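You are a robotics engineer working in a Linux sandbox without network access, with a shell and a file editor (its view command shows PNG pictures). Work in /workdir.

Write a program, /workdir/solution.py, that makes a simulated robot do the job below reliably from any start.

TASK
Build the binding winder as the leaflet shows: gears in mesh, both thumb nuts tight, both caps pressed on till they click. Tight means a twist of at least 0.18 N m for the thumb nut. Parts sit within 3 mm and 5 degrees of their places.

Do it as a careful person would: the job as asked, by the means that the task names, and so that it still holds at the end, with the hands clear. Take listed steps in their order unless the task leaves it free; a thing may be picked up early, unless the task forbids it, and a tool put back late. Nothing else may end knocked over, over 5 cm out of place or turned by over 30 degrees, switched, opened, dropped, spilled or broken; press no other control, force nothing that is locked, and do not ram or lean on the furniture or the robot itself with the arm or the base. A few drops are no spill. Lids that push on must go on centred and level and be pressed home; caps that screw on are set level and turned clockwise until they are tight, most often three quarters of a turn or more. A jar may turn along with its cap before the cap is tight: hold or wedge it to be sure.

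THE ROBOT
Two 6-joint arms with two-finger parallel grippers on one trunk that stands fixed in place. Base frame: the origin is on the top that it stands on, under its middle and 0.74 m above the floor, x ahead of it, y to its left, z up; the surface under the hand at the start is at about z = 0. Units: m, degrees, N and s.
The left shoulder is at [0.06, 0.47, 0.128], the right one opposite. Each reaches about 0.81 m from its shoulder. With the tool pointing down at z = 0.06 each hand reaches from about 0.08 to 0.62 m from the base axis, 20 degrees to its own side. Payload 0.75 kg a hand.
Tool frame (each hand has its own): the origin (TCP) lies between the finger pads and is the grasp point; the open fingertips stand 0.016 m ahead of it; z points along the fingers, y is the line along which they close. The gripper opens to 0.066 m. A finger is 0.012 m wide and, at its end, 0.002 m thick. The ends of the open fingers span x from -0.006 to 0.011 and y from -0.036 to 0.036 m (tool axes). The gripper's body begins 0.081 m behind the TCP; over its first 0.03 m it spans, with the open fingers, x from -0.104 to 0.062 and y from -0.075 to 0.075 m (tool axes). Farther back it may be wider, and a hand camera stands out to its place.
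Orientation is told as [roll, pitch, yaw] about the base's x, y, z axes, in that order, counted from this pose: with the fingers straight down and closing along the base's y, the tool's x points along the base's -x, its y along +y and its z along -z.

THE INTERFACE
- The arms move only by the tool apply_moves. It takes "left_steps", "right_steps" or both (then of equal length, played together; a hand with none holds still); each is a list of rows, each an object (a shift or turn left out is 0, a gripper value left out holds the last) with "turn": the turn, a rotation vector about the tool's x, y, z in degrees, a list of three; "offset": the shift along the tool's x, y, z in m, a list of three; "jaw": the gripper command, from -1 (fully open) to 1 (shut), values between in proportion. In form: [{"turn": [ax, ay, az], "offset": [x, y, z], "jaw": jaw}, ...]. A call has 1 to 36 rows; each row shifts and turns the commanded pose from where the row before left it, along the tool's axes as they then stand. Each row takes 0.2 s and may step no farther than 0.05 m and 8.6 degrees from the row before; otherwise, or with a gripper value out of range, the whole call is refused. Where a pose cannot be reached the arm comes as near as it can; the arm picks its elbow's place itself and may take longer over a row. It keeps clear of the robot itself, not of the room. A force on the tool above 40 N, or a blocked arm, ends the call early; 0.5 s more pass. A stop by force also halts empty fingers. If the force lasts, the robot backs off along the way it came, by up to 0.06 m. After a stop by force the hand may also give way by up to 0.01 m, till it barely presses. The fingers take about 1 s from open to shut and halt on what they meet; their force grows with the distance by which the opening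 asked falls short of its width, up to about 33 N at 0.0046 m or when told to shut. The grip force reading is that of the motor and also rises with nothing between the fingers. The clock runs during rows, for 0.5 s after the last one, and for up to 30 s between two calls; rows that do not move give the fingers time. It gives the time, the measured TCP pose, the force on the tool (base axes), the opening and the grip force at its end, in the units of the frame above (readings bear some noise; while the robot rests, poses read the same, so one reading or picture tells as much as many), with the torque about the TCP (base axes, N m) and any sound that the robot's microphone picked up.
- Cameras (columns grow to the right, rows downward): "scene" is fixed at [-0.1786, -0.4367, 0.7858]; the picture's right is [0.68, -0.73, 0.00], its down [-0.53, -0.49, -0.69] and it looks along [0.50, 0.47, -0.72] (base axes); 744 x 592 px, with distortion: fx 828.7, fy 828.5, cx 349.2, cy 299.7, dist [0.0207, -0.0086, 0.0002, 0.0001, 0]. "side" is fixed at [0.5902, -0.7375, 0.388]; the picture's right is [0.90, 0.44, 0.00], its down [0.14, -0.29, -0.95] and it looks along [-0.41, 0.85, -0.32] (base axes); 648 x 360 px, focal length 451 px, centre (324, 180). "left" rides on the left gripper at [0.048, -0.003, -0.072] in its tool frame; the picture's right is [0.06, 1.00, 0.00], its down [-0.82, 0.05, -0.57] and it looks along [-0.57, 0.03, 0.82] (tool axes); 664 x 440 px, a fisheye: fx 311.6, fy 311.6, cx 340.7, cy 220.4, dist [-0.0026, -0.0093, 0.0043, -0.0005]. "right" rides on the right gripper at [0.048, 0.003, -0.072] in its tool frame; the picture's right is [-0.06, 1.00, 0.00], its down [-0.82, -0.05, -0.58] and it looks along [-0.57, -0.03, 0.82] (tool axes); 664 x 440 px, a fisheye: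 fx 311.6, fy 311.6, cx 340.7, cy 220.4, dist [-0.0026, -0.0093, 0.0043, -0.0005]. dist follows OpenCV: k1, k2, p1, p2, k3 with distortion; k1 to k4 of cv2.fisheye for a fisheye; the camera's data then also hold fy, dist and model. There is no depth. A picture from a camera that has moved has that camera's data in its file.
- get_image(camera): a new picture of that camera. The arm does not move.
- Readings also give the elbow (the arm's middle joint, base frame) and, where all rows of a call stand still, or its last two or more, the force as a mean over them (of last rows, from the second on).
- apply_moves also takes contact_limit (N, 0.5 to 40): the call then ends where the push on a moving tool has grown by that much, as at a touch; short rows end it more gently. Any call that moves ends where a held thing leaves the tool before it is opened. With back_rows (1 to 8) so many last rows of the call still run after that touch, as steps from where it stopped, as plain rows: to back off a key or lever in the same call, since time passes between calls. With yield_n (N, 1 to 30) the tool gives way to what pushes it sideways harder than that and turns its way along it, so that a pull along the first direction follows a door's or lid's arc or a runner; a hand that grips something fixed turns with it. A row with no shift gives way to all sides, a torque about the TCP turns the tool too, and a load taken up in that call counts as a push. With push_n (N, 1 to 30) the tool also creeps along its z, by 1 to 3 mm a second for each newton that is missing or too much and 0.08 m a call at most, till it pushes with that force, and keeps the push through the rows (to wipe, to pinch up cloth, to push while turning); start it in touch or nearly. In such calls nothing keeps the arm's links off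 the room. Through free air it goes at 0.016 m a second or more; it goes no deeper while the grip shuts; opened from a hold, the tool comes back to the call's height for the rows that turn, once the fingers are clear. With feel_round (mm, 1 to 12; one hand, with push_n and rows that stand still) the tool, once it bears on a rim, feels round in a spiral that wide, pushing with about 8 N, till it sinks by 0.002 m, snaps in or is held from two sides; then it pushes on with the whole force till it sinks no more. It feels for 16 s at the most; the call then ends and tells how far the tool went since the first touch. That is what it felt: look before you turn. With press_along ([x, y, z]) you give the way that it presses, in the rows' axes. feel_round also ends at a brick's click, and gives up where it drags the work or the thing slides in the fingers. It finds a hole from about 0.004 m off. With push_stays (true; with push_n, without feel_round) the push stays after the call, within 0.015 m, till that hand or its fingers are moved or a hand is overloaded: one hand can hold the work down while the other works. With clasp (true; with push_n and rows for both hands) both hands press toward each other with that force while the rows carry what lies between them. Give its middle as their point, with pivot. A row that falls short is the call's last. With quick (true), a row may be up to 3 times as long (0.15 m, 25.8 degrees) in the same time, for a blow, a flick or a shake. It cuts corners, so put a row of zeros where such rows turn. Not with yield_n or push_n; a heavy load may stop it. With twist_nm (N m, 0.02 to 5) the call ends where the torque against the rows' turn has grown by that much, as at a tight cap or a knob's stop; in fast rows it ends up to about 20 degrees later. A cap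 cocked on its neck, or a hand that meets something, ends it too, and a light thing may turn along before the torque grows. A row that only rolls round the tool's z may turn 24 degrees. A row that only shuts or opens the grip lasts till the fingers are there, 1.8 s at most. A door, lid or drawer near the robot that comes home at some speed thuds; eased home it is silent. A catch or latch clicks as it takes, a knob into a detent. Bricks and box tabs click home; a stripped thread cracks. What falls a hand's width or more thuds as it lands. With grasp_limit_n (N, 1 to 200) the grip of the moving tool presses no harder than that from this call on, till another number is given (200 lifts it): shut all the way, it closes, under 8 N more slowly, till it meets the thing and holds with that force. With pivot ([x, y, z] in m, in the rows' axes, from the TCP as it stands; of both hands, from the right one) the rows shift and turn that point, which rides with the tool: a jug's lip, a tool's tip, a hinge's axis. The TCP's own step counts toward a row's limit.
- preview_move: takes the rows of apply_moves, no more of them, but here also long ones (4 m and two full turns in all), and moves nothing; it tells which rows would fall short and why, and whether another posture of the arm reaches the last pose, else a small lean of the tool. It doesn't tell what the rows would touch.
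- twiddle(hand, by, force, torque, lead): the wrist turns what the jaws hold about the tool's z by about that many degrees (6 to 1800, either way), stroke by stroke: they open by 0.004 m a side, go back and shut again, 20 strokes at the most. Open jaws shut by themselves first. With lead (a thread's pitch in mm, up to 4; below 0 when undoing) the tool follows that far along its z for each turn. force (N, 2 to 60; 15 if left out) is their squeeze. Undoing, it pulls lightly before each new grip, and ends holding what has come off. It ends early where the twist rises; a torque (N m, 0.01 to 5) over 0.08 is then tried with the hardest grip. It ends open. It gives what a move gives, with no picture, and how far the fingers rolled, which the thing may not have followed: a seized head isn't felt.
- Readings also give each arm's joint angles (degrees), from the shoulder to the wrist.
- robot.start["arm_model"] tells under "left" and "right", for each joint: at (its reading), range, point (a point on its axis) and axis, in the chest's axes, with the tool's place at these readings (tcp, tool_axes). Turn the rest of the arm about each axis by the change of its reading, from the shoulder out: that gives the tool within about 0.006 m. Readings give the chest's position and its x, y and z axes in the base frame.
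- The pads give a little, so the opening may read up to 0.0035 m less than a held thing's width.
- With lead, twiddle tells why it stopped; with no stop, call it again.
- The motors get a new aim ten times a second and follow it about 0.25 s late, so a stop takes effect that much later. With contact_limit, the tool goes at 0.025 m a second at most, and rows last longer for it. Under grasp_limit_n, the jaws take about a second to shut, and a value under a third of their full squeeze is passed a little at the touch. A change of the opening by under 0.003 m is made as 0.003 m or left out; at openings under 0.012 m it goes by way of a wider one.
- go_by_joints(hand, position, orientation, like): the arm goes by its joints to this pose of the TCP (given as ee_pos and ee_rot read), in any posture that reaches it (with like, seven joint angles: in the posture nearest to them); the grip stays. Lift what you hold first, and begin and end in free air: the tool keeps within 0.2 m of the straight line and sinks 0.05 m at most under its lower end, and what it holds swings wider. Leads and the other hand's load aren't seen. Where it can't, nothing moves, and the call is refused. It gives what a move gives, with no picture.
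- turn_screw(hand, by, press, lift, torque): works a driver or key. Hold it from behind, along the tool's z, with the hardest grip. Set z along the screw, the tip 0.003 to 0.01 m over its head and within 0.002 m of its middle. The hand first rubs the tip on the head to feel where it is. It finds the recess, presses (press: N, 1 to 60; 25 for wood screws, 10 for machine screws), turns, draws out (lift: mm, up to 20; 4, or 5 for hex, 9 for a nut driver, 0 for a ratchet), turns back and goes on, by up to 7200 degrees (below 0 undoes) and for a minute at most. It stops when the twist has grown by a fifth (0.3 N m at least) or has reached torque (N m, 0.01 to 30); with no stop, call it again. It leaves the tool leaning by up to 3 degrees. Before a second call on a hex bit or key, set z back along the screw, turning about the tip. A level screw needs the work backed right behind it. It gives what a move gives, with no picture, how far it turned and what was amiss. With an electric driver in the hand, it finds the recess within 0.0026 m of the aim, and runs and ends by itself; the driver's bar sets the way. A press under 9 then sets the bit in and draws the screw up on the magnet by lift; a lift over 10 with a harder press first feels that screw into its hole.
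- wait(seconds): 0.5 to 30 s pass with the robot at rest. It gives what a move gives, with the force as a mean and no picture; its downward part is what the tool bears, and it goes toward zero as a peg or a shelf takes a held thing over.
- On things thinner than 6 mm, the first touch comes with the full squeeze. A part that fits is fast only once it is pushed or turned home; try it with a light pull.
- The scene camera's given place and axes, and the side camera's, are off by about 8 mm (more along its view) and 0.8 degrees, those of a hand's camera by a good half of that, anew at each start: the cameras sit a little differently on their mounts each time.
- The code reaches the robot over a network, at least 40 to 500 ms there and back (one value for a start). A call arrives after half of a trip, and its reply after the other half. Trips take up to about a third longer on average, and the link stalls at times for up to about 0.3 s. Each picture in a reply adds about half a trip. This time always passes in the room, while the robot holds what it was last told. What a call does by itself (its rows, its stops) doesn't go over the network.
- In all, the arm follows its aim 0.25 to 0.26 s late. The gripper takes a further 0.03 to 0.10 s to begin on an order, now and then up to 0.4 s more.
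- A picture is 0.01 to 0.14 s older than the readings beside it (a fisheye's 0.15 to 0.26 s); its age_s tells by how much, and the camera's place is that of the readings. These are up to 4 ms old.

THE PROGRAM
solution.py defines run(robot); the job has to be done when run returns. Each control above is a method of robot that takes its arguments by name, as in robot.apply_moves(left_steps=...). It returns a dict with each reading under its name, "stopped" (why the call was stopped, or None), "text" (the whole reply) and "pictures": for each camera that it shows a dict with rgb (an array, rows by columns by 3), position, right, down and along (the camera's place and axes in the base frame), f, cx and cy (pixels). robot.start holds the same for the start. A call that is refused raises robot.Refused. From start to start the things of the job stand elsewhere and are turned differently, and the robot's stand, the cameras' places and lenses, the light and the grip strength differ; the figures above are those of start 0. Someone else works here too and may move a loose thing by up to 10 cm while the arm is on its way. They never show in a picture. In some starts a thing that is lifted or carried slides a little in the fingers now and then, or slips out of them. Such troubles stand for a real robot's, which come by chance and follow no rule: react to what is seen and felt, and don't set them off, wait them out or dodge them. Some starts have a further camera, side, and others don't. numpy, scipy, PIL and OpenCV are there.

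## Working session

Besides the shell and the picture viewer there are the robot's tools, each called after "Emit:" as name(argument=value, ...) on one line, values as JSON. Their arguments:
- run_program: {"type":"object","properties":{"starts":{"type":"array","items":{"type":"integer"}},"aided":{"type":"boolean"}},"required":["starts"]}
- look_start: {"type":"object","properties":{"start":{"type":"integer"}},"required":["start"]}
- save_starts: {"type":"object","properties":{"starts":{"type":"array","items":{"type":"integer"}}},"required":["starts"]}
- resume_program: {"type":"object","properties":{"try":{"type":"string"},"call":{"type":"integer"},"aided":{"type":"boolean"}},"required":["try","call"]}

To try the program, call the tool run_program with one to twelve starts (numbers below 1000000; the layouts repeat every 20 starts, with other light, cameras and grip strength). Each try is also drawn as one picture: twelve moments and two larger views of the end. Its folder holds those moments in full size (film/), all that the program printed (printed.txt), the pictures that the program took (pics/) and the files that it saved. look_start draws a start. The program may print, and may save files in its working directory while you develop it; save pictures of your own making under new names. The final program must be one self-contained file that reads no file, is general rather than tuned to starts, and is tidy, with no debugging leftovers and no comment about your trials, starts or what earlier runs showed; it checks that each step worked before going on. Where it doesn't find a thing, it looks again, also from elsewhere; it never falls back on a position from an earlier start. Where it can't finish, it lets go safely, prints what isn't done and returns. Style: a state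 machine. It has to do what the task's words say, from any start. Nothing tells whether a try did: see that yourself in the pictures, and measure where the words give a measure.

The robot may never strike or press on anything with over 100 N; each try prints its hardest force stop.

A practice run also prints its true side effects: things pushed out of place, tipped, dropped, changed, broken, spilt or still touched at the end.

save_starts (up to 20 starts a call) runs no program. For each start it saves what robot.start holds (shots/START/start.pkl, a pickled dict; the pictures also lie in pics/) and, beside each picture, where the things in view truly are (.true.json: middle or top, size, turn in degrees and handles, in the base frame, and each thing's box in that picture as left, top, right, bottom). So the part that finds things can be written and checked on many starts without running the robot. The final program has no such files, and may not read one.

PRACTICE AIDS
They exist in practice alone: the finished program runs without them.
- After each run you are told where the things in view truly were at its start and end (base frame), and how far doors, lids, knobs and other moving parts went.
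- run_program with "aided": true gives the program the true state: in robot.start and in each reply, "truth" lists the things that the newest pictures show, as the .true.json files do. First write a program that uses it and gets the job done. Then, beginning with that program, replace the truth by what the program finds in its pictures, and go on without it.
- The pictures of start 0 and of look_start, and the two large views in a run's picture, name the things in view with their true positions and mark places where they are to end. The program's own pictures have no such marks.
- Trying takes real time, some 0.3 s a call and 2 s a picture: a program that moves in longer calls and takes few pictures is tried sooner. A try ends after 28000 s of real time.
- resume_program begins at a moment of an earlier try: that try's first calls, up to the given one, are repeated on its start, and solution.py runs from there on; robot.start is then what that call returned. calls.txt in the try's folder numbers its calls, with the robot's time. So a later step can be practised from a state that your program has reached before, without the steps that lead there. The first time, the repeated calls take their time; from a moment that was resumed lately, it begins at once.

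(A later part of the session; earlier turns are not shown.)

```bash
cd /workdir; cat src/50_kinematics.py src/55_arm.py
```

```text
# ---------------------------------------------------------------- kinematics

class Chain:
    """One arm's geometry: waist, shoulder, elbow and three wrist joints whose axes meet."""
    USED = [0, 1, 3, 4, 5, 6]

    def __init__(self, model, chest):
        self.at = np.radians(model["at"])[self.USED]
        self.range = np.radians(model["range"])[self.USED]
        self.points = apply(chest, np.array(model["point"])[self.USED])
        self.axes = unit(np.array(model["axis"])[self.USED]) @ chest[:3, :3].T
        self.tool = chest @ frame(model["tool_axes"], model["tcp"])
        self.wrist = apply(inv(self.tool), self.points[4])

    def joint(self, index, change):
        rot = turn(change[..., None] * self.axes[index])
        return pose(rot, self.points[index] - rot @ self.points[index])

    def links(self, q):
        """How each link has moved from where the model has it."""
        moves = [self.joint(index, q[..., index] - self.at[index]) for index in range(6)]
        return list(itertools.accumulate(moves, np.matmul))

    def forward(self, q):
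        return self.links(q)[5] @ self.tool

    def inverse(self, T):
        """The joint angles for a tool pose, elbow up; not numbers where it is out of reach."""
        axes, shoulder, elbow, wrist = self.axes, *self.points[[1, 2, 4]]
        goal = apply(T, self.wrist) - shoulder
        waist = angle_about(axes[0], wrist - shoulder, goal)
        goal = (turn(-waist[..., None] * axes[0]) @ goal[..., None])[..., 0]
        upper, fore = elbow - shoulder, wrist - elbow
        bend = angle_about(axes[2], upper, fore)
        cosine = (dot(goal, goal) - upper @ upper - fore @ fore) / (2 * norm(upper) * norm(fore))
        fold = np.sign(bend) * np.arccos(np.clip(cosine, -1, 1)) - bend
        lift = angle_about(axes[1], upper + turn(fold[..., None] * axes[2]) @ fore, goal)
        arm = self.joint(0, waist) @ self.joint(1, lift) @ self.joint(2, fold)
        rest = (inv(arm) @ T @ inv(self.tool))[..., :3, :3]
        pointing = rest @ axes[5]
        crook = angle_about(axes[4], axes[3], axes[5])
        pitch = np.sign(crook) * np.arccos(np.clip(pointing @ axes[3], -1, 1)) - crook
        twist = angle_about(axes[3], turn(pitch[..., None] * axes[4]) @ axes[5], pointing)
        rest = inv(self.joint(3, twist) @ self.joint(4, pitch))[..., :3, :3] @ rest
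        roll = angle_about(axes[5], axes[4], rest @ axes[4])
        q = wrap(self.at + np.stack([waist, lift, fold, twist, pitch, roll], -1))
        return np.where(np.abs(cosine[..., None]) < 1, q, np.nan)

    def room(self, q):
        """The least angle between any joint and the end of its range."""
        return np.nan_to_num(np.minimum(q - self.range[:, 0], self.range[:, 1] - q).min(-1), nan=-1.0)


class Calibration:
    """Where the hand truly is for given joint readings, learnt from what its camera sees.

    The unknowns are the joints' offsets, the place of the arm's foot and that of the hand on its flange."""
    NOISE = spreads(0.12, 0.35)

    def __init__(self, chain):
        self.chain = chain
        self.x = np.zeros(18)
        self.prior = np.diag(np.r_[np.full(6, 3 * DEG), spreads((0.5, 0.5, 6), (30, 30, 3)), spreads(0.5, 2)] ** -2.0)
        self.information = self.prior
        self.sightings = []
        self.local = np.eye(4)

    def model(self, q, x):
        return nudge(x[..., 6:12]) @ self.chain.forward(q + x[..., :6]) @ nudge(x[..., 12:])

    def tool(self, q):
        return self.model(q, self.x) @ self.local

    def joints(self, T):
        flange = inv(nudge(self.x[6:12])) @ T @ inv(nudge(self.x[12:]) @ self.local)
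        return self.chain.inverse(flange) - self.x[:6]

    def slopes(self, q):
        varied = self.model(q[..., None, :], self.x + 1e-5 * np.eye(18))
        return np.swapaxes(nudge_of(inv(self.model(q, self.x))[..., None, :, :] @ varied), -1, -2) / 1e-5

    def doubt(self, q):
        """The covariance of the tool's pose, in its own frame."""
        slopes = self.slopes(q)
        return slopes @ np.linalg.solve(self.information, slopes.T) + np.diag((2 * self.NOISE) ** 2)

    def learn(self, q, tool, covariance):
        weight = np.linalg.inv(covariance + np.diag(self.NOISE ** 2))
        self.sightings = self.sightings[:8] + self.sightings[8:][-30:] + [(q, tool, weight)]
        self.solve()

    def solve(self):
        q, tools, weights = map(np.array, zip(*self.sightings))
        trust = np.ones(len(q))
        for sweep in range(5):
            misses, slopes = nudge_of(inv(self.model(q, self.x)) @ tools), self.slopes(q)
            if sweep > 1:
                trust = 1 / (1 + np.einsum("ni,nij,nj->n", misses, weights, misses) / 15)
            pulls = np.swapaxes(slopes, 1, 2) @ weights * trust[:, None, None]
            self.information = self.prior + (pulls @ slopes).sum(0)
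            push = np.einsum("nij,nj->i", pulls, misses) - self.prior @ self.x
            self.x = self.x + np.linalg.solve(self.information, push)

    def pin(self, q, tool):
        """Makes the model agree exactly with the newest sighting."""
        self.local = inv(self.model(q, self.x)) @ tool

    def rebase(self, change):
        self.sightings = [(q, change @ tool, weight) for q, tool, weight in self.sightings]
        self.x[6:12] = nudge_of(change @ nudge(self.x[6:12]))
        self.solve()
        self.local = np.eye(4)


# ---------------------------------------------------------------- arms

class Arm:
    """Moves one arm by true poses, leading each joint's aim by as much as friction holds that joint back."""
    LEAD = np.array([0.12, 0.75, 0.4, 0.15, 0.15, 0.15]) * DEG
    SLACK = np.array([0.01, 0.02, 0.02, 0.04, 0.04, 0.1]) * DEG
    SHOULDER, WRIST = [1], [3, 4, 5]

    def __init__(self, robot, side):
        start = robot.start
        self.robot, self.side = robot, side
        self.chain = Chain(start["arm_model"][side], frame(start["chest axes"], start["chest position"]))
        self.calibration = Calibration(self.chain)
        self.roll_sign = np.sign(self.chain.axes[5] @ self.chain.tool[:3, 2])
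        self.shut = self.clicked = False
        self.note(start)
        self.aim, self.aim_known = self.q, True
        self.sag = np.array([0, -0.2, 0, 0, 0, 0]) * DEG
        self.mount = self.told_mount = inv(self.read) @ View(start["pictures"][side]).pose
        self.pictures, self.cast = 1, np.ones(3, np.float32)
        self.load = None

    def note(self, reply):
        rot = Rotation.from_euler("xyz", reply[f"{self.side}_ee_rot"], degrees=True).as_matrix()
        self.read = pose(rot @ FINGERS_DOWN, reply[f"{self.side}_ee_pos"])
        self.q = self.chain.inverse(self.read)
        self.gap = reply[f"{self.side}_finger_gap"]
        self.twist = -self.read[:3, 2] @ reply[f"{self.side}_torque"]
        self.clicked |= any(sound in str(reply.get("heard")) for sound in ("snap", "click"))
        self.reply = reply  # say(
        if reply.get("heard"): say("HEARD", reply["heard"])

    def forget_aim(self):
        """After a stop, or a call that steers by itself, the aim lies somewhere near the readings."""
        self.aim, self.aim_known = self.q + self.sag, False

    @property
    def tool(self):
        return self.calibration.tool(self.q)

    pose = tool

    def room(self, poses):
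        """How far the joints stay from their ends, the arm from being stretched, and the elbow from swinging out
        beyond the arm's foot, where a wall may be; an angle, below zero where the arm may not go."""
        q = self.calibration.joints(poses)
        shoulder, elbow = self.chain.points[1:3]
        swung = apply(self.chain.links(q + self.calibration.x[:6])[1], elbow)
        inboard = (abs(shoulder[1]) + 15 * MM - np.abs(swung[..., 1])) / (100 * MM)
        return np.nan_to_num(np.min([self.chain.room(q) - 3 * DEG, q[..., 2] - 27 * DEG, inboard], 0), nan=-1.0)

    def rows(self, aims):
        """The rows that take the aim through these joint angles."""
        commands = self.chain.forward(np.vstack([self.aim, aims]))
        rows = []
        for a, b in zip(commands, commands[1:]):
            size = nudge_of(inv(a) @ b)
            pieces = between(a, b, np.linspace(0, 1, 2 + int(max(norm(size[:3]) / (8.4 * DEG), norm(size[3:]) / 0.049))))
            rows += [{"turn": (x[:3] / DEG).tolist(), "offset": x[3:].tolist()}
                     for x in nudge_of(inv(pieces[:-1]) @ pieces[1:])]
        return rows

    def allowed(self, poses):
        """Whether the robot would take this path without meeting itself."""
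        rows = self.rows(self.calibration.joints(poses[np.linspace(0, len(poses) - 1, 8).astype(int)]))
        steps = nudge(np.array([np.r_[np.multiply(row["turn"], DEG), row["offset"]] for row in rows]))
        steps = nudge_of(np.array([np.linalg.multi_dot([np.eye(4), *group])
                                   for group in np.array_split(steps, min(len(steps), 30))]))
        rows = [{"turn": (x[:3] / DEG).tolist(), "offset": x[3:].tolist()} for x in steps]
        return not any("fall short" in key for key in self.robot.preview_move(**{f"{self.side}_steps": rows}))

    def play(self, rows, **limits):
        """Plays rows; gives the reason if they were stopped."""
        for first in range(0, len(rows), 36):
            reply = self.robot.apply_moves(**{f"{self.side}_steps": rows[first:first + 36]}, **limits)
            self.note(reply)
            stopped = reply["stopped"] or next((key for key in reply if "out of reach" in key), None)
            if stopped:
                self.forget_aim()
                return stopped
        return None

    def follow(self, path, gap=None, free=True):
        """Goes through joint angles, a row for each. Moves through free air teach it how the joints sag."""
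        q, aim, way, aims = self.q, self.aim, np.zeros(6), []
        for target in path:
            moving = np.abs(target - q) > self.SLACK
            way = np.where(moving, np.sign(target - q), way)
            aim = np.where(moving, target + self.sag + way * self.LEAD, aim)
            q = np.where(moving, target, q)
            aims.append(aim)
        rows = self.rows(aims)
        if gap is not None:
            rows[0]["jaw"], self.shut = self.jaw(gap), gap == 0
        stopped = self.play(rows + [{}])
        if stopped:
            raise Stopped(f"the {self.side} hand was stopped: {stopped}")
        self.aim = aim
        surprise = free * (way != 0) * (q - self.q)
        if self.aim_known:
            self.sag = self.sag + 0.5 * np.clip(surprise, -DEG, DEG)
        else:
            self.aim, self.aim_known = aim - surprise, bool(free and way[:3].all())

    @staticmethod
    def line(a, b, pace):
        """Poses on the straight way from a to b, easing in and out."""
        size = nudge_of(inv(a) @ b)
        return between(a, b, eased(max(norm(size[:3]) / (6.5 * DEG), norm(size[3:]) / pace)))

    def sweep(self, a, b):
        """Like a line, but the hand turns the way round that its joints allow."""
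        ends = self.calibration.joints(np.array([a, b]))
        if np.isnan(ends).any():
            return np.array([a, b])
        swing = max(np.abs(ends[1] - ends[0]).max(), norm(turn_of(a[:3, :3].T @ b[:3, :3])))
        share = eased(max(swing / (6.5 * DEG), norm((b - a)[:3, 3]) / (30 * MM)))[:, None]
        turned = self.calibration.tool(ends[0] + share * (ends[1] - ends[0]))
        return pose(turned[:, :3, :3], a[:3, 3] + share * (b - a)[:3, 3])

    def swing(self, a, b):
        """The way from a to b on which the joints turn evenly."""
        ends = self.calibration.joints(np.array([a, b]))
        if np.isnan(ends).any():
            return np.array([a, b])
        share = eased(max(np.abs(ends[1] - ends[0]).max() / (5 * DEG), norm((b - a)[:3, 3]) / (25 * MM)))[:, None]
        return self.calibration.tool(ends[0] + share * (ends[1] - ends[0]))

    def raised(self, poses, level):
        """These poses, each lifted towards a level as far as the arm can go."""
        rises = np.maximum(level - poses[:, 2, 3], 0)[:, None] * np.linspace(0, 1, 13)
        steps = shift(rises[..., None] * UP) @ poses[:, None]
        able = np.cumprod(self.room(steps)[:, 1:] > -DEG, 1)
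        return steps[np.arange(len(poses)), able.sum(1)]

    def go(self, poses, **how):
        if self.room(poses).min() < -2.5 * DEG:
            raise Trouble(f"the {self.side} hand cannot reach that far")
        self.follow(self.calibration.joints(poses), **how)

    def move(self, goal, pace=15 * MM, **how):
        self.go(self.line(self.tool, goal, pace), **how)

    def slopes(self, point):
        """How a point that rides with the tool shifts, and how the tool's yaw turns, for each joint."""
        varied = self.calibration.tool(self.q + 1e-5 * np.eye(6))
        shifts = apply(varied, point) - apply(self.tool, point)
        return np.c_[shifts, turn_of(varied[:, :3, :3] @ self.tool[:3, :3].T)[:, 2]].T / 1e-5

    def trim(self, joints, change, rows=3, **how):
        """Moves a few joints while friction keeps the others where they are."""
        step = np.zeros(6)
        step[joints] = change
        self.follow(self.q + step * np.linspace(0, 1, rows + 1)[1:, None], **how)

    def sink(self, point, depth, **how):
        """Lowers a point by the shoulder alone, which keeps it on a known line."""
        self.trim(self.SHOULDER, -depth / self.slopes(point)[2, self.SHOULDER], rows=5, **how)

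    def sinking_way(self, point):
        way = self.slopes(point)[:3, self.SHOULDER[0]]
        return -way / way[2]

    def settle(self, tool, point=FINGERTIP, sideways=0.5 * MM, upward=1.2 * MM, twist=0.6 * DEG, tries=7):
        """Corrects until a point that rides with the tool has come to its place; the last bit by the wrist."""
        for _ in range(tries):
            miss = apply(tool, point) - apply(self.tool, point)
            askew = turn_of(tool[:3, :3] @ self.tool[:3, :3].T)
            if norm(askew[:2]) > 1.3 * DEG or norm(miss[:2]) > 3 * MM or abs(miss[2]) > 4 * MM:
                self.move(tool, pace=2 * MM)
            elif abs(miss[2]) > upward:
                self.sink(point, -miss[2])
            elif norm(miss[:2]) > sideways or abs(askew[2]) > twist:
                slopes = self.slopes(point)[np.ix_([0, 1, 3], self.WRIST)]
                self.trim(self.WRIST, np.linalg.solve(slopes, np.r_[miss[:2], askew[2]]))
            else:
                break

    @property
    def rolled(self):
        return self.roll_sign * self.aim[5]

    def roll(self, angle, step, **limits):
        """Turns the last joint alone, clockwise seen from behind. Gives the reason if it was stopped."""
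        count = int(abs(angle) / step + 0.999) or 1
        stopped = self.play([{"turn": [0, 0, angle / count / DEG]}] * count + [{}], **limits)
        if not stopped:
            self.aim = self.aim + np.eye(6)[5] * self.roll_sign * angle
        return stopped

    @staticmethod
    def jaw(gap):
        return float(np.clip(1 - 2 * gap / WIDE_OPEN, -1, 1))

    def grip(self, gap):
        self.shut = gap == 0
        self.play([{"jaw": self.jaw(gap)}, {}])

    def holds(self):
        return self.shut and self.gap > 2.5 * MM

    def pause(self):
        self.note(self.robot.wait(seconds=0.5))

    def picture(self):
        """A picture of the hand's camera, with the pose that the calibration expects and the fingers masked."""
        view = View(self.robot.get_image(camera=self.side)["pictures"][self.side])
        self.pictures += 1
        drift = nudge_of(inv(self.told_mount) @ inv(self.read) @ view.pose)
        if norm(drift[3:]) < 1.2 * MM:
            self.told_mount = self.told_mount @ nudge(drift / self.pictures)
        self.q = self.chain.inverse(view.pose @ inv(self.told_mount))
        view.pose, view.cast = self.tool @ self.mount, self.cast
        hidden = np.zeros(view.clear.shape, np.uint8)
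        for outline in both_fingers(FINGER_OUTLINE, self.gap):
            points = np.linspace(outline, np.roll(outline, -1, 0), 8, axis=1).reshape(-1, 3)
            cv2.fillPoly(hidden, [np.int32(view.project(apply(inv(self.mount), points)))], 1)
        view.free = view.clear & (cv2.dilate(hidden, np.ones((5, 5), np.uint8)) == 0)
        return view

    def find_mount(self, picture):
        """Measures how the camera sits on the hand from where it sees the open fingers."""
        view, edges, told = View(picture), finger_edges(self.gap), inv(self.told_mount)
        guesses = shift(lattice(span(10, 1.25), span(10, 1.25), span(18, 2)) * MM) @ told
        guess = guesses[np.argmax(view.match(edges[::2], guesses, 3))]
        fit = Fit([(view, np.eye(4), lambda eye: edges)], guess, stiffness(0.5, 4), centre=told)
        self.mount = inv(fit.pose)
        return fit.share > 0.5
```

```bash
cd /workdir; cat src/30_view.py src/40_parts.py
```

```text
# ---------------------------------------------------------------- pictures

class View:
    """One picture with its lens and with the camera's pose in the base frame."""

    def __init__(self, picture):
        self.rgb = cv2.GaussianBlur(np.asarray(picture["rgb"], np.float32), (0, 0), 0.6)
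        self.focal = np.array([picture["f"], picture.get("fy", picture["f"])])
        self.centre = np.array([picture["cx"], picture["cy"]])
        self.fisheye = picture.get("model") == "fisheye"
        self.dist = np.asarray(picture.get("dist", np.zeros(5)), float)
        self.pose = frame([picture["right"], picture["down"], picture["along"]], picture["position"])
        rows, columns = np.indices(self.rgb.shape[:2])
        self.clear = np.zeros(self.rgb.shape[:2], bool)
        self.clear[3:-3, 3:-3] = True
        if self.fisheye:
            self.clear &= np.hypot(columns - self.centre[0], rows - self.centre[1]) < 1.05 * self.focal[0]
        self.free = self.clear.copy()
        self.oriented = False
        self.cast = np.ones(3, np.float32)
        self.cache = {}

    def stretch(self, angle):
        k, a = self.dist, angle * angle
        return 1 + a * (k[0] + a * (k[1] + a * (k[2] + a * k[3])))

    def project(self, points):
        """Pixels of points that are given in the camera's frame."""
        xy, z = points[..., :2], points[..., 2]
        if self.fisheye:
            radius = norm(xy) + 1e-12
            angle = np.minimum(np.arctan2(radius, z), 1.6)
            return self.centre + self.focal * xy * (angle * self.stretch(angle) / radius)[..., None]
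        xy = xy / np.maximum(z, 1e-3)[..., None]
        square = np.minimum(dot(xy, xy), 1.0)[..., None]
        return self.centre + self.focal * xy * (1 + square * (self.dist[0] + square * self.dist[1]))

    def pixels(self, points):
        """Pixels of points that are given in the base frame."""
        return self.project(apply(inv(self.pose), points))

    def rays(self, pixels):
        """Lines of sight in the camera's frame."""
        xy = (np.asarray(pixels, float) - self.centre) / self.focal
        bent = norm(xy) + 1e-12
        angle = bent
        for _ in range(4):
            angle = bent / (self.stretch(angle) if self.fisheye else
                            1 + angle ** 2 * (self.dist[0] + angle ** 2 * self.dist[1]))
        angle = angle if self.fisheye else np.arctan(angle)
        return np.concatenate([xy * (np.sin(angle) / bent)[..., None], np.cos(angle)[..., None]], -1)

    def on_level(self, pixels, z):
        """Where the lines of sight meet the level z."""
        rays = self.rays(pixels) @ self.pose[:3, :3].T
        return self.pose[:3, 3] + rays * ((z - self.pose[2, 3]) / np.minimum(rays[..., 2], -1e-3))[..., None]

    @staticmethod
    def sample(image, pixels):
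        flat = np.float32(pixels).reshape(-1, 2)
        padded = np.pad(flat, ((0, -len(flat) % 256 + 256), (0, 0))).reshape(-1, 256, 2)
        values = cv2.remap(image, padded, None, cv2.INTER_LINEAR, borderMode=cv2.BORDER_REPLICATE)
        return values.reshape((-1,) + image.shape[2:])[:len(flat)].reshape(pixels.shape[:-1] + image.shape[2:])

    @staticmethod
    def within(mask, pixels):
        column = np.clip(np.rint(pixels[..., 0]), 0, mask.shape[1] - 1).astype(int)
        row = np.clip(np.rint(pixels[..., 1]), 0, mask.shape[0] - 1).astype(int)
        return mask[row, column]

    def trace(self, edges):
        """Pixels and outward unit normals of edges that are given in the camera's frame."""
        pixels = self.project(edges.points)
        along = unit(self.project(edges.points + 1e-4 * edges.along) - pixels)
        normals = along[..., ::-1] * (1, -1)
        flip = dot(normals, self.project(edges.points + 1e-4 * edges.out) - pixels) < 0
        return pixels, np.where(flip[..., None], -normals, normals)

    def slopes(self, blur):
        """The colours' slopes along columns and rows, scaled so that a step gives its height."""
        if blur not in self.cache:
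            smooth = cv2.GaussianBlur(np.log(self.rgb + 25), (0, 0), blur) * (0.3 * blur)
            self.cache[blur] = [cv2.Sobel(smooth, -1, 1, 0), cv2.Sobel(smooth, -1, 0, 1)]
        return self.cache[blur]

    def edginess(self):
        if "edges" not in self.cache:
            across, down = self.slopes(1)
            self.cache["edges"] = cv2.GaussianBlur(np.tanh(np.hypot(norm(across), norm(down)) / 0.25), (0, 0), 1.0)
        return self.cache["edges"]

    def paint(self, name):
        """How much each pixel looks like a paint, from 0 to 1."""
        if name not in self.cache:
            red, green, blue = np.moveaxis(self.rgb / self.cast + 8, 2, 0)
            light = green / np.percentile(green[self.free], 70)
            tint = np.maximum(np.abs(np.log(red / green)), np.abs(np.log(blue / green)))
            tests = {"red": (ramp(red / green, 1.4, 1.7), ramp(blue / green, 0.6, 0.8)),
                     "yellow": (ramp(blue / green, 0.68, 0.5), ramp(red / green, 1.65, 1.45)),
                     "green": (ramp(green / red, 1.15, 1.35), ramp(green / blue, 1.0, 1.15)),
                     "black": (ramp(light, 0.75, 0.55), ramp(tint, 0.45, 0.3)),
                     "white": (ramp(light, 0.5, 0.7), ramp(tint, 0.33, 0.2))}[name]
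            self.cache[name] = np.float32(np.minimum(*tests))
        return self.cache[name]

    def match(self, edges, poses, blur):
        """Scores a model's edges at each of many poses, all near the first, in the camera's frame."""
        normals = self.trace(edges.moved(poses[0]))[1]
        pixels = self.project(apply(poses, edges.points))
        across, down = (self.sample(slope, pixels) for slope in self.slopes(blur))
        step = across * normals[:, :1] + down * normals[:, 1:]
        askew = norm(across * normals[:, 1:] - down * normals[:, :1])
        height = np.where(edges.kind == Edges.DARK, step.mean(2) * 1.7, norm(step)) - askew
        seen = self.within(self.free, pixels) * edges.weight
        return (np.tanh(height / 0.4) * seen).sum(1) / (seen.sum(1) + 0.15 * len(edges) + 1e-9)

    def probe(self, pixels, normals, kind, reach):
        """Looks across each edge; gives the offsets and merits of the best few marks on that line."""
        step = 0.5 if reach <= 8 else 1.0
        offsets = np.arange(-reach - 4 * step, reach + 4.1 * step, step)
        line = pixels[:, None] + offsets[:, None] * normals[:, None]
        aside = (normals[:, ::-1] * (1, -1))[:, None]
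        profile = sum(self.sample(self.rgb, line + k * aside) for k in (-1, 0, 1)) / 3 + 25
        profile /= profile.mean((1, 2), keepdims=True)
        slope = (profile[:, 4:-2] - profile[:, 2:-4]) / (2 * step)
        grey = profile.mean(2)
        dip = np.minimum(grey[:, :-6], grey[:, 6:]) * 0.5 + (grey[:, :-6] + grey[:, 6:]) * 0.25 - grey[:, 3:-3]
        strength = np.choose(kind[:, None], [norm(slope) / 0.06, dip / 0.012, slope.mean(2) / 0.04])
        left, middle, right = strength[:, :-2], strength[:, 1:-1], strength[:, 2:]
        peak = np.where((middle > left) & (middle >= right) & (middle > 0.25), middle, 0.0)
        peak[(kind[:, None] == Edges.LINE) & (peak > 12)] = 0.0
        best = np.argsort(-peak, 1)[:, :4]
        left, middle, right, peak = (np.take_along_axis(a, best, 1) for a in (left, middle, right, peak))
        fine = 0.5 * (left - right) / np.minimum(left + right - 2 * middle, -1e-9)
        return offsets[4:-4][best] + step * np.clip(fine, -1, 1), peak ** 2 / (1 + peak ** 2) * (1 + peak) ** 0.25


class Fit:
    """A pose found by laying a model's edges on the pictures' edges."""

    def __init__(self, sights, start, prior, reaches=(8, 4, 2), centre=None):
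        """`sights` pairs each view with the camera's pose and with a function that gives the model's edges for
        an eye. The pose is drawn towards `centre` as hard as the information matrix `prior` says."""
        self.pose = start
        centre = start if centre is None else centre
        for reach in reaches:
            marks = [self.collect(view, camera, source, reach) for view, camera, source in sights]
            for scale in np.geomspace(0.7 * reach, max(0.25 * reach, 0.6), 5):
                self.information, push = prior.copy(), prior @ nudge_of(inv(self.pose) @ centre)
                for mark in marks:
                    slope, miss, weight = self.compare(*mark, scale)[:3]
                    weight = weight / max(0.8, 0.5 * scale) ** 2
                    self.information += (slope * weight[:, None]).T @ slope
                    push += slope.T @ (weight * miss)
                self.pose = self.pose @ nudge(np.linalg.solve(self.information, push))
        _, self.miss, _, self.merit = map(np.concatenate, zip(*(self.compare(*mark, 0.8) for mark in marks)))
        self.edges = Edges.join([mark[2] for mark in marks])
        self.hits = (np.abs(self.miss) < 1.0) & (self.merit > 0.15)
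        self.count = len(self.hits)
        self.share = self.hits.sum() / max(self.count, 1)

    def collect(self, view, camera, source, reach):
        relative = inv(camera) @ self.pose
        edges = source(inv(relative)[:3, 3])
        pixels, normals = view.trace(edges.moved(relative))
        keep = view.within(view.free, pixels)
        edges, pixels, normals = edges[keep], pixels[keep], normals[keep]
        offsets, merits = view.probe(pixels, normals, edges.kind, reach)
        return view, camera, edges, normals, dot(pixels, normals)[:, None] + offsets, merits

    def compare(self, view, camera, edges, normals, marks, merits, scale):
        relative = inv(camera) @ self.pose
        points = apply(relative, edges.points)
        place = dot(view.project(points), normals)
        misses = marks - place[:, None]
        best = np.argmax(merits / (1 + (misses / scale) ** 2), 1)[:, None]
        miss, merit = (np.take_along_axis(a, best, 1)[:, 0] for a in (misses, merits))
        weight = edges.weight * np.minimum(merit, 1.0) / (1 + (miss / scale) ** 2) ** 2
        shift = np.stack([dot(view.project(points + 1e-5 * axis), normals) - place
                          for axis in relative[:3, :3].T], 1) / 1e-5
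        return np.c_[np.cross(edges.points, shift), shift], miss, weight, merit

    def spread(self, point=(0, 0, 0)):
        """How unsure the place of one of the model's points is."""
        lever = np.c_[np.cross(np.eye(3), point).T, np.eye(3)]
        return np.sqrt(np.trace(lever @ np.linalg.solve(self.information, lever.T)))



# ---------------------------------------------------------------- the kit, the board and the hand

AXLES = {"large gear": -51.5, "middle gear": 9.0, "small gear": 51.5}
STUDS = (-125.0, 125.0)


def pin(diameter, z0, z1, at):
    """A steel pin with a chamfered tip."""
    return (Disc(diameter, z0, z1 - 1, at=at, rims="s"), Disc(diameter - 2, z1 - 1, z1, at=at, count=10, rims="t"))


def tall_gear(teeth, hub_top, square_top, peg, peg_top):
    return Solid(teeth, Disc(19.6, 10, hub_top, count=32, fillet=0.5),
                 Block(10, 10, hub_top, square_top - 2, counts=(4, 4)),
                 Block(8.2, 8.2, square_top - 2, square_top, counts=(3, 3), rims="T"),
                 Disc(peg, square_top, peg_top, count=12, fillet=0.8, rims="Ts"))


BOARD = Solid(Block(320, 760, 0, 12, counts=(30, 70), rims="t"))
BASE = Solid(Block(88.6, 288.4, 2, 18, fillet=2, rims="Tb", counts=(20, 50)),
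             *(part for y, top in zip(AXLES.values(), (40.2, 46.2, 40.2)) for part in pin(7.8, 18, top, (0, y))),
             *(Disc(17.9, 18, 40.1, at=(0, y), count=20, rims="ts") for y in STUDS),
             *(part for y in STUDS for part in pin(6, 40.1, 58.1, (0, y))))
PLATE = Solid(Block(40, 280.1, 0, 8.2, fillet=0.5, rims="Tb", counts=(10, 45)),
              *(Disc(size, 0, 8.2, at=(0, y), count=count, hole=True) for size, y, count in
                ((7.1, -125, 12), (21.7, -51.5, 24), (9.1, 8.8, 14), (21.7, 51.5, 24), (7.1, 125, 12))))
LARGE_GEAR = tall_gear(Teeth(24, (32.43, 2.72, 35.96, 1.98, 38.61, 0.88), 0, 10, rims="tb"),
                       31.5, 45.3, 3.9, 52)
SMALL_GEAR = tall_gear(Teeth(12, (14.28, 2.7, 17.96, 1.96, 20.48, 0.86), 0, 10, rims="tb"),
                       31.2, 55.3, 5.95, 62)
MIDDLE_GEAR = Solid(Teeth(16, (20.31, 2.68, 23.97, 2.0, 26.63, 0.93), 0, 10, rims="tb"),
                    Disc(20, 10, 20.9, count=32, fillet=0.5), Disc(8.3, 0, 20.9, count=16, hole=True))
REEL = Solid(Disc(56.1, 0, 2.05, count=48, rims="tb"), Disc(50.8, 2.05, 21.6, count=48, rims="bs"),
             Disc(56.1, 21.6, 23.66, count=48, rims="tb"),
             Block(10.67, 10.67, 0, 23.66, counts=(6, 6), hole=True))
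CRANK = Solid(Disc(25.7, 0, 13.4, count=32, fillet=0.6),
              Block(10.6, 10.6, 0, 13.4, counts=(5, 5), hole=True),
              Block(41.4, 13, 0.3, 7.6, at=(30.7, 0), counts=(14, 5), fillet=0.5),
              Disc(17.8, 7.6, 40.8, at=(43.9, 0), count=24, fillet=5.4, rims="Tbs"))
NUT = Solid(Disc(25.9, 0, 15.5, count=40, fillet=0.94))
CRANK_CAP = Solid(Disc(18.6, 0, 12.8, count=40, fillet=1.3))
REEL_CAP = Solid(Disc(27.7, 0, 12.9, count=40, fillet=1.2))
STICKS = Solid(*(Block(64, 9, -12, 0, at=(0, y)) for y in (-85, 85)))
LEAFLET = Solid(Block(315, 500, -30, 0, at=(157.5, 0), rims=""))
LEAFLET_SLOPE = 57 * DEG
TRUNK_RADIUS = 60 * MM


def grid_lines():
    """The board's printed grid, sampled between its crossings."""
    groups = []
    for along, across, length, width in ((X, Y, 150, 370), (Y, X, 370, 150)):
        lines, marks = span(width, 20), span(length, 20)
        spots = lattice(np.r_[marks - 7, marks + 7], lines) * MM
        points = spots[:, :1] * along + spots[:, 1:] * across + UP * BOARD.height
        groups.append(Edges(points, np.tile(along, (len(points), 1)), np.tile(across, (len(points), 1)), Edges.LINE, 0.5))
    return Edges.join(groups)


GRID = grid_lines()

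# A finger's edges in the tool's frame, y counted from its pad: two ends, the way out, samples.
FINGER_EDGES = (((-1.65, 0.2, 13.86), (-10.77, 2.71, -10.89), (-1, -1, 0), 16),
                ((-11.68, 2.95, -13.44), (-20.19, 5.27, -36.94), (-1, -1, 0), 14),
                ((7.99, 0.1, 15.51), (0.5, 0.0, 15.31), (0, -1, 1), 10),
                ((9.06, 3.07, 13.0), (18.41, 23.65, -33.98), (1, 0, 0), 28),
                ((7.9, 5.82, -33.12), (9.82, 6.97, -43.42), (-1, 0, 0), 10),
                ((12.19, 7.04, -45.81), (17.92, 7.7, -51.87), (-1, 0, -1), 10),
                ((16.0, 7.76, -56.16), (6.01, 7.88, -56.07), (0, 0, 1), 12),
                ((-3.7, 13.89, -17.21), (-9.84, 21.18, -34.84), (1, 1, 0), 12))
FINGER_OUTLINE = np.array([[-32, 6, -60], [-21, 4, -37], [-2.6, -0.3, 16], [9, -0.3, 16], [10, 2.5, 16], [21, 25, -36],
                           [28, 26, -44], [31, 30, -49], [31, 120, -49], [0, 120, -75], [-32, 60, -75]]) * MM
FINGERTIP = np.array([3.0, 0.0, 15.5]) * MM
WIDE_OPEN = 66 * MM


def both_fingers(points, gap):
    return [(points + Y * gap / 2) * (1, side, 1) for side in (-1, 1)]


def finger_edges(gap):
    groups = []
    for a, b, out, count in FINGER_EDGES:
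        lines = np.linspace(a, b, count) * MM
        for points, way in zip(both_fingers(lines, gap), both_fingers(np.tile(out, (count, 1)), 0)):
            groups.append(Edges(points, np.tile(unit(points[1] - points[0]), (count, 1)), unit(way), Edges.DARK))
    return Edges.join(groups)


def hand_points(gap):
    """Points on the fingers, the gripper's body and its cameras, for keeping them clear of things."""
    tip, root = np.array([[[-2, 0, 15.5], [9, 0, 15.5], [9, 3, 15.5], [-2, 3, 15.5]],
                          [[-24, 6, -45], [21, 6, -45], [21, 30, -45], [-24, 30, -45]]]) * MM
    finger = np.linspace(tip, root, 9).reshape(-1, 3)
    body = np.vstack([lattice(span(30, 30), span(75, 25), (-65, -100)), lattice((45, 62), span(15, 15), (-62, -90)),
                      lattice((-104, -70), span(28, 28), (-85, -140)), lattice(span(35, 35), span(35, 35), (-200,))])
    return np.vstack(both_fingers(finger, gap) + [body * MM])
```

```bash
cd /workdir; cat src/60_scene.py src/65_kit.py
```

```text
# ---------------------------------------------------------------- what stands where

class Thing:
    """Something with a known shape. Its pose is kept in the frame of what carries it: a hand, the base or the world."""

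    def __init__(self, name, solid, lookalikes=(), telltale=None):
        """At the turns in `lookalikes` it looks the same but for the solid `telltale`."""
        self.name, self.solid = name, solid
        self.lookalikes, self.telltale = lookalikes, telltale
        self.carrier = self.local = self.last_seen = None

    @property
    def pose(self):
        return self.carrier.pose @ self.local if self.carrier else self.local

    def put(self, T, carrier=None):
        self.carrier, self.local = carrier, inv(carrier.pose) @ T if carrier else T

    def forget(self):
        if self.pose is not None:
            self.last_seen = self.pose
        self.carrier = self.local = None

    def edges(self, eye):
        T = self.pose
        return self.solid.edges(apply(inv(T), eye)).moved(T)


def blobs(mask, least):
    """The outlines of a mask's patches, the largest first."""
    outlines = cv2.findContours(np.uint8(mask), cv2.RETR_EXTERNAL, cv2.CHAIN_APPROX_NONE)[0]
    return [outline[:, 0] for outline in sorted(outlines, key=cv2.contourArea, reverse=True)
            if cv2.contourArea(outline) >= least]


class Scene:
    def __init__(self, parts=()):
        self.board, self.base = Thing("board", BOARD), Thing("base", BASE, (0, np.pi), Solid(*BASE.prisms[3:5]))
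        self.leaflet, self.sticks = Thing("leaflet", LEAFLET), Thing("sticks", STICKS)
        self.things = [self.base, self.sticks, *parts]
        self.random = np.random.default_rng(0)
        self.mapped = self.base_seen = self.base_lost = False

    def known(self, *but):
        return [thing for thing in self.things if thing.pose is not None and thing not in but]

    def clearance(self, points, *but):
        """How far the nearest of these points stays from the table, the robot's trunk and all that is known."""
        points = points.reshape(-1, 3)
        nearest = min(points[:, 2].min(), norm(points[:, :2]).min() - TRUNK_RADIUS)
        for thing in [self.board, *self.known(*but)] + [self.leaflet] * (self.leaflet not in but):
            local = apply(inv(thing.pose), points)
            near = (norm(local[:, :2]) < thing.solid.reach + nearest) & (local[:, 2] < thing.solid.height + nearest)
            if near.any():
                nearest = min(nearest, thing.solid.distance(local[near]).min())
        return nearest

    def unhidden(self, points, eye, *but):
        seen = np.ones(len(points), bool)
        for thing in self.known(*but):
            back = inv(thing.pose)
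            seen &= ~thing.solid.hides(apply(back, points), apply(back, eye))
        return seen

    def outlines(self, eye):
        edges = Edges.join([self.base.edges(eye), self.board.edges(eye)])
        return edges[self.unhidden(edges.points, eye)]

    def board_marks(self, eye):
        grid = GRID.moved(self.board.pose)
        edges = Edges.join([self.board.edges(eye), grid[norm(grid.points - eye) < 1.5 * eye[2] + 0.06]])
        return edges[self.unhidden(edges.points, eye)]

    def in_sight(self, thing, T, feature=None):
        """A source of the edges, in its own frame, that a thing or one of its features would show at this pose."""
        def source(eye):
            edges = (feature or thing.solid).edges(eye)
            return edges[self.unhidden(apply(T, edges.points), apply(T, eye), thing)]
        return source

    def spot_base(self, view):
        """The base's pose as this view alone would have it, found by its colour and size."""
        red, green, blue = np.moveaxis(view.rgb, 2, 0)
        for outline in blobs(view.free & (green > 1.2 * red + 4) & (green > 0.9 * blue), 2000)[:3]:
            middle, sides, angle = cv2.minAreaRect(np.float32(view.on_level(outline, 25 * MM)[:, :2]))
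            if not (0.22 < max(sides) < 0.36 and 0.07 < min(sides) < 0.14):
                continue
            yaw = angle * DEG + np.pi / 2 * (sides[0] > sides[1])
            fits = [Fit([(view, view.pose, BASE.edges)], upright((*middle, BOARD.height), yaw + flip),
                        stiffness(5, 30), (20, 10, 5, 2)) for flip in (0, np.pi)]
            fit = max(fits, key=lambda fit: fit.share)
            if fit.share > 0.55 and fit.count > 120:
                return fit.pose
        return None

    def spot_board(self, view):
        """Takes the world's frame from a first view of the base and of the board under it."""
        spotted = self.spot_base(view)
        if spotted is None:
            return False
        self.base.put(upright((*spotted[:2, 3], BOARD.height), yaw_of(spotted)))
        view.pose = self.base.pose @ inv(spotted) @ view.pose
        around = upright((*spotted[:2, 3], 0), wrap(yaw_of(spotted), np.pi))
        offsets = lattice(span(110, 4), span(230, 4), (0,)) * MM
        guesses = around @ shift(offsets[np.argsort(norm(offsets))])
        rims = BOARD.edges(apply(inv(around), view.pose[:3, 3]))
        for index in np.argsort(-view.match(rims, inv(view.pose) @ guesses, 2.5))[:12:2]:
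            self.board.put(guesses[index])
            fit = Fit([(view, view.pose, self.board.edges)], np.eye(4), stiffness((1, 1, 3), 10), (12, 6, 3))
            fit = Fit([(view, view.pose, self.board_marks)], fit.pose, stiffness(1, 10), (3, 2))
            if self.convincing(fit):
                found = fit.pose @ self.board.pose
                self.board.put(upright((*found[:2, 3], 0), yaw_of(found)))
                return True
        self.base.forget()
        self.board.forget()
        return False

    def complete(self, arms, views):
        """Moves the world's frame to the robot's foot, and closes off the space behind the board for the leaflet."""
        foot = np.mean([arm.calibration.x[6:12] for arm in arms], 0)
        change = inv(upright((foot[3], foot[4], 0), foot[2]))
        for arm in arms:
            arm.calibration.rebase(change)
        for view in views:
            view.pose = change @ view.pose
        for thing in (self.board, self.base):
            thing.put(change @ thing.pose)
        self.leaflet.put(self.board.pose @ shift(X * (BOARD.prisms[0].half[0] + 13 * MM)) @ spin(Y, -LEAFLET_SLOPE))
        self.mapped = True

    def orient(self, arm, view):
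        """Corrects the view's pose by the board, and lets the arm learn from it."""
        if self.board.pose is None and not self.spot_board(view):
            return False
        carry = adjoint(arm.tool)
        doubt = carry @ arm.calibration.doubt(arm.q) @ carry.T
        for guess, reaches, covariance in self.guesses(view, doubt):
            prior = np.linalg.inv(covariance)
            start = Fit([(view, np.eye(4), self.outlines)], guess, prior, reaches).pose if reaches else guess
            fit = Fit([(view, np.eye(4), self.board_marks)], start, prior, (4, 2), centre=guess)
            if self.convincing(fit):
                view.pose, view.oriented = inv(fit.pose), True
                tool = view.pose @ inv(arm.mount)
                carry = adjoint(inv(tool))
                seen = fit.information - prior + stiffness(10, 100)
                arm.calibration.learn(arm.q, tool, 2 * carry @ np.linalg.inv(seen) @ carry.T)
                arm.calibration.pin(arm.q, tool)
                grey = np.median(view.sample(view.rgb, view.pixels(fit.edges.points)), 0)
                arm.cast = view.cast = grey / grey[1]
                return True
        return False

    def guesses(self, view, doubt):
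        """Poses of the world in the camera's frame to start from, how far to search, and how unsure they are."""
        expected = inv(view.pose)
        draws = expected @ nudge(self.random.multivariate_normal(np.zeros(6), doubt, 400))
        blur = np.std(view.project(apply(draws, view.on_level(view.centre, BOARD.height))), 0).max()
        if blur < 3:
            yield expected, (), doubt
        if blur < 12:
            yield expected, (12, 6), doubt
        spotted = self.spot_base(view)
        if spotted is not None:
            flip = spin(UP, np.pi * (spotted[:3, 0] @ self.base.pose[:3, 0] < 0))
            yield expected @ spotted @ flip @ inv(self.base.pose), (8, 4), np.linalg.inv(stiffness(3, 20))
        edges = self.outlines(view.pose[:3, 3])
        edges = edges[view.within(view.free, view.pixels(edges.points))]
        if len(edges) > 20:
            draws[0] = expected
            for index in np.argsort(-view.match(edges, draws, 4))[:3]:
                yield draws[index], (16, 8, 4), 2 * doubt

    def convincing(self, fit):
        """Whether the grid's lines were found in both directions."""
        lines = fit.edges.kind == Edges.LINE
        lengthwise = np.abs(fit.edges.along @ self.board.pose[:3, 1]) > 0.7
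        return all(fit.hits[chosen].sum() > 0.25 * chosen.sum() + 8 for chosen in (lines & lengthwise, lines & ~lengthwise))

    def track_base(self, view):
        """Keeps the base's place up to date, for it slides when it is pushed."""
        base = self.base.pose

        def source(eye):
            eye = apply(base, eye)
            groups = [(thing, thing.edges(eye)) for thing in self.things if self.base in (thing, thing.carrier)]
            return Edges.join([edges[self.unhidden(edges.points, eye, thing)] for thing, edges in groups]).moved(inv(base))
        prior = stiffness((0.01, 0.01, 0.4), (0.8, 0.8, 0.01))
        fits = [Fit([(view, view.pose, source)], base, prior / slack, reaches) for slack, reaches in ((1, (4, 2)), (9, (14, 7, 3, 2)))]
        fit = fits[int(fits[1].share > fits[0].share + 0.05)]
        found = fit.pose if fit.share > 0.5 and fit.count > 40 else None
        if found is None and fit.count > 100 and fit.share < 0.35 and self.mapped:
            self.base_lost = True
        if found is None and self.base_lost:
            found = self.spot_base(view)
        self.base_seen = found is not None
        if self.base_seen:
            self.base.put(upright((*found[:2, 3], BOARD.height), yaw_of(base) + wrap(yaw_of(found) - yaw_of(base), np.pi)))
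            self.base_lost = False
        say("  base %.2f" % fit.share, fit.count, nudge_of(inv(base) @ self.base.pose)[2:5] / spreads(1, 1)[2:5], view.oriented) if self.mapped and (fit.share < 0.65 or not view.oriented or norm((base - self.base.pose)[:3, 3]) > 0.5 * MM) else 0


# ---------------------------------------------------------------- the parts and where they belong

class Part(Thing):
    """A piece of the kit; its dimensions are given in mm.

    paint, mark: its colour, and the circle that it is spotted by (y, z, radius, radius of the paint)
    seat: its place along and above the base
    width, tips: how wide it is where the fingers take it, and how high their tips then are
    gates: the heights above the seat at which it has to slip over something
    mate: the gear that it meshes with or sits on"""
    trial_yaws = near_yaws = (0,)
    grasp_yaws = np.arange(0, 360, 15)
    leans = (0, 15, -15, 25, -25, 35, -35)
    pinch = FINGERTIP
    aim, twist, sway = 0.5 * MM, 3 * DEG, 0.4
    raised = (0,)
    rest, push, needs_fastening = 0.0, 7 * MM, False

    def __init__(self, name, solid, paint, mark, seat, width, tips, gates, mate=None):
        super().__init__(name, solid)
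        self.paint, self.mark, self.mark_radii = paint, np.array([0, *mark[:2]]) * MM, np.array(mark[2:]) * MM
        self.seat = np.array([0, *seat]) * MM
        self.width, self.tips, self.gates = width * MM, tips * MM, np.array(gates) * MM
        self.mate = mate
        self.fastened = self.done = False

    def yaws(self, base):
        """The yaws, counted from the base's, at which it fits."""
        return np.arange(0, 360, 15) * DEG

    def seats(self, base):
        return base.pose @ upright(self.seat, self.yaws(base))

    def nearest_seat(self, base):
        seats = self.seats(base)
        return seats[np.argmin(np.abs(yaw_of(inv(seats) @ self.pose)))]

    def height(self, base):
        return self.pose[2, 3] - base.pose[2, 3] - self.seat[2]

    def stops(self):
        """The heights above its seat at which it can come to rest on its pin."""
        return {0.0, abs(self.rest), *self.gates}

    def over_seat(self, base):
        return norm(apply(inv(base.pose), self.pose[:3, 3])[:2] - self.seat[:2]) < 3 * MM

    def grasps(self, leans):
        """Poses of the tool in the part's frame, and how far each leans."""
        yaw, lean = lattice(self.grasp_yaws, leans).T * DEG
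        height = self.tips + 5.5 * MM * np.abs(np.sin(lean))
        return upright(height[:, None] * UP, yaw) @ spin(Y, lean) @ pose(FINGERS_DOWN) @ shift(-self.pinch), lean

    def opening(self):
        return min(self.width + 14 * MM, WIDE_OPEN)

    def headroom(self):
        """How far above the grasp the open fingers are clear of it."""
        return max(self.solid.height - self.tips + 12 * MM, 45 * MM)

    def offsets(self, gate):
        """Where to aim, try after try, when it catches at a gate."""
        return [np.eye(4)] * 2 + [upright(apply(spin(UP, 2.4 * k), X * (0.7 + 0.12 * k) * MM)) for k in range(8)]

    def corners(self):
        """Points round its foot."""
        return np.vstack([prism.points[::3] + UP * prism.z0 for prism in self.solid.prisms if not prism.hole])


class Gear(Part):
    twist, sway = 0.6 * DEG, 2

    def __init__(self, *args, **kw):
        super().__init__(*args, **kw)
        self.pitch = self.solid.prisms[0].pitch
        self.trial_yaws = self.near_yaws = self.pitch * np.array([0, 1, -1]) / 3
        if isinstance(self.solid.prisms[2], Block):
            self.lookalikes, self.telltale = np.arange(0, 89 * DEG, self.pitch), Solid(*self.solid.prisms[2:4])

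    def yaws(self, base):
        if self.mate is None:
            return np.arange(4) * np.pi / 2
        ahead = wrap(yaw_of(inv(base.pose) @ self.mate.pose) - np.pi / 2, self.mate.pitch) / self.mate.pitch
        return -np.pi / 2 + self.pitch * (np.arange(round(2 * np.pi / self.pitch)) + 0.5 - ahead)

    def offsets(self, gate):
        return spin(UP, self.pitch * np.array([0, 0, 1, -1, 2, -2, 3, -3, 4]) / 8) if gate else super().offsets(gate)


class Plate(Part):
    trial_yaws = np.arange(0, 360, 3) * DEG
    grasp_yaws = (90, 270)
    leans = (0, 10, -10, 20, -20)
    twist, sway = 0.2 * DEG, 2
    raised = (12 * MM, 0)

    def __init__(self, *args):
        super().__init__(*args)
        self.lookalikes, self.telltale = (0, np.pi), Solid(PLATE.prisms[3])

    def yaws(self, base):
        return np.zeros(1)


class Nut(Part):
    LEAD = 1 * MM
    pinch = FINGERTIP - 2 * MM * X
    rest, push, needs_fastening = 5.8 * MM, 4 * MM, True


class Reel(Part):
    trial_yaws = np.arange(-45, 45, 10) * DEG
    twist, sway = 0.8 * DEG, 2

    def yaws(self, base):
        return yaw_of(inv(base.pose) @ self.mate.pose) + np.arange(4) * np.pi / 2


class Crank(Reel):
    trial_yaws = np.arange(0, 360, 8) * DEG
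    grasp_yaws = np.r_[span(45, 15), 180 + span(45, 15)]

    def yaws(self, base):
        yaws = super().yaws(base)
        return yaws[[np.argmin(np.sin(yaws))]]


class Cap(Part):
    aim = 0.3 * MM
    rest, push, needs_fastening = -2 * MM, 11 * MM, True


def kit():
    """The parts in the leaflet's order."""
    large = Gear("large gear", LARGE_GEAR, "red", (0, 10, 35.5, 26), (-51.5, 18), 19.6, 13.5, (22.2,))
    middle = Gear("middle gear", MIDDLE_GEAR, "white", (0, 10, 23.5, 16), (9, 18), 20, 13, (28.2, 10), large)
    small = Gear("small gear", SMALL_GEAR, "yellow", (0, 10, 17.5, 12), (51.5, 18), 19.6, 13.5, (22.2, 10), middle)
    return [large, middle, small,
            Plate("bridge plate", PLATE, "white", (51.5, 8.2, 10.8, 15), (0, 40.1), 40, 0.5, (18,)),
            *(Nut("thumb nut", NUT, "yellow", (0, 15.5, 12.9, 8), (y, 48.3), 25.9, 4, (9.8,)) for y in STUDS),
            Reel("reel", REEL, "white", (0, 23.7, 28, 18), (51.5, 49.3), 56.1, 15, (24,), small),
            Crank("crank", CRANK, "black", (0, 13.4, 12.8, 9.5), (-51.5, 49.5), 25.7, 3.5, (13.8,), large),
            Cap("crank cap", CRANK_CAP, "black", (0, 12.8, 9.3, 5), (-51.5, 63.3), 18.6, 3.5, (6.9,), large),
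            Cap("reel cap", REEL_CAP, "green", (0, 12.9, 13.8, 8), (51.5, 73.3), 27.7, 3.5, (6.9,), small)]
```

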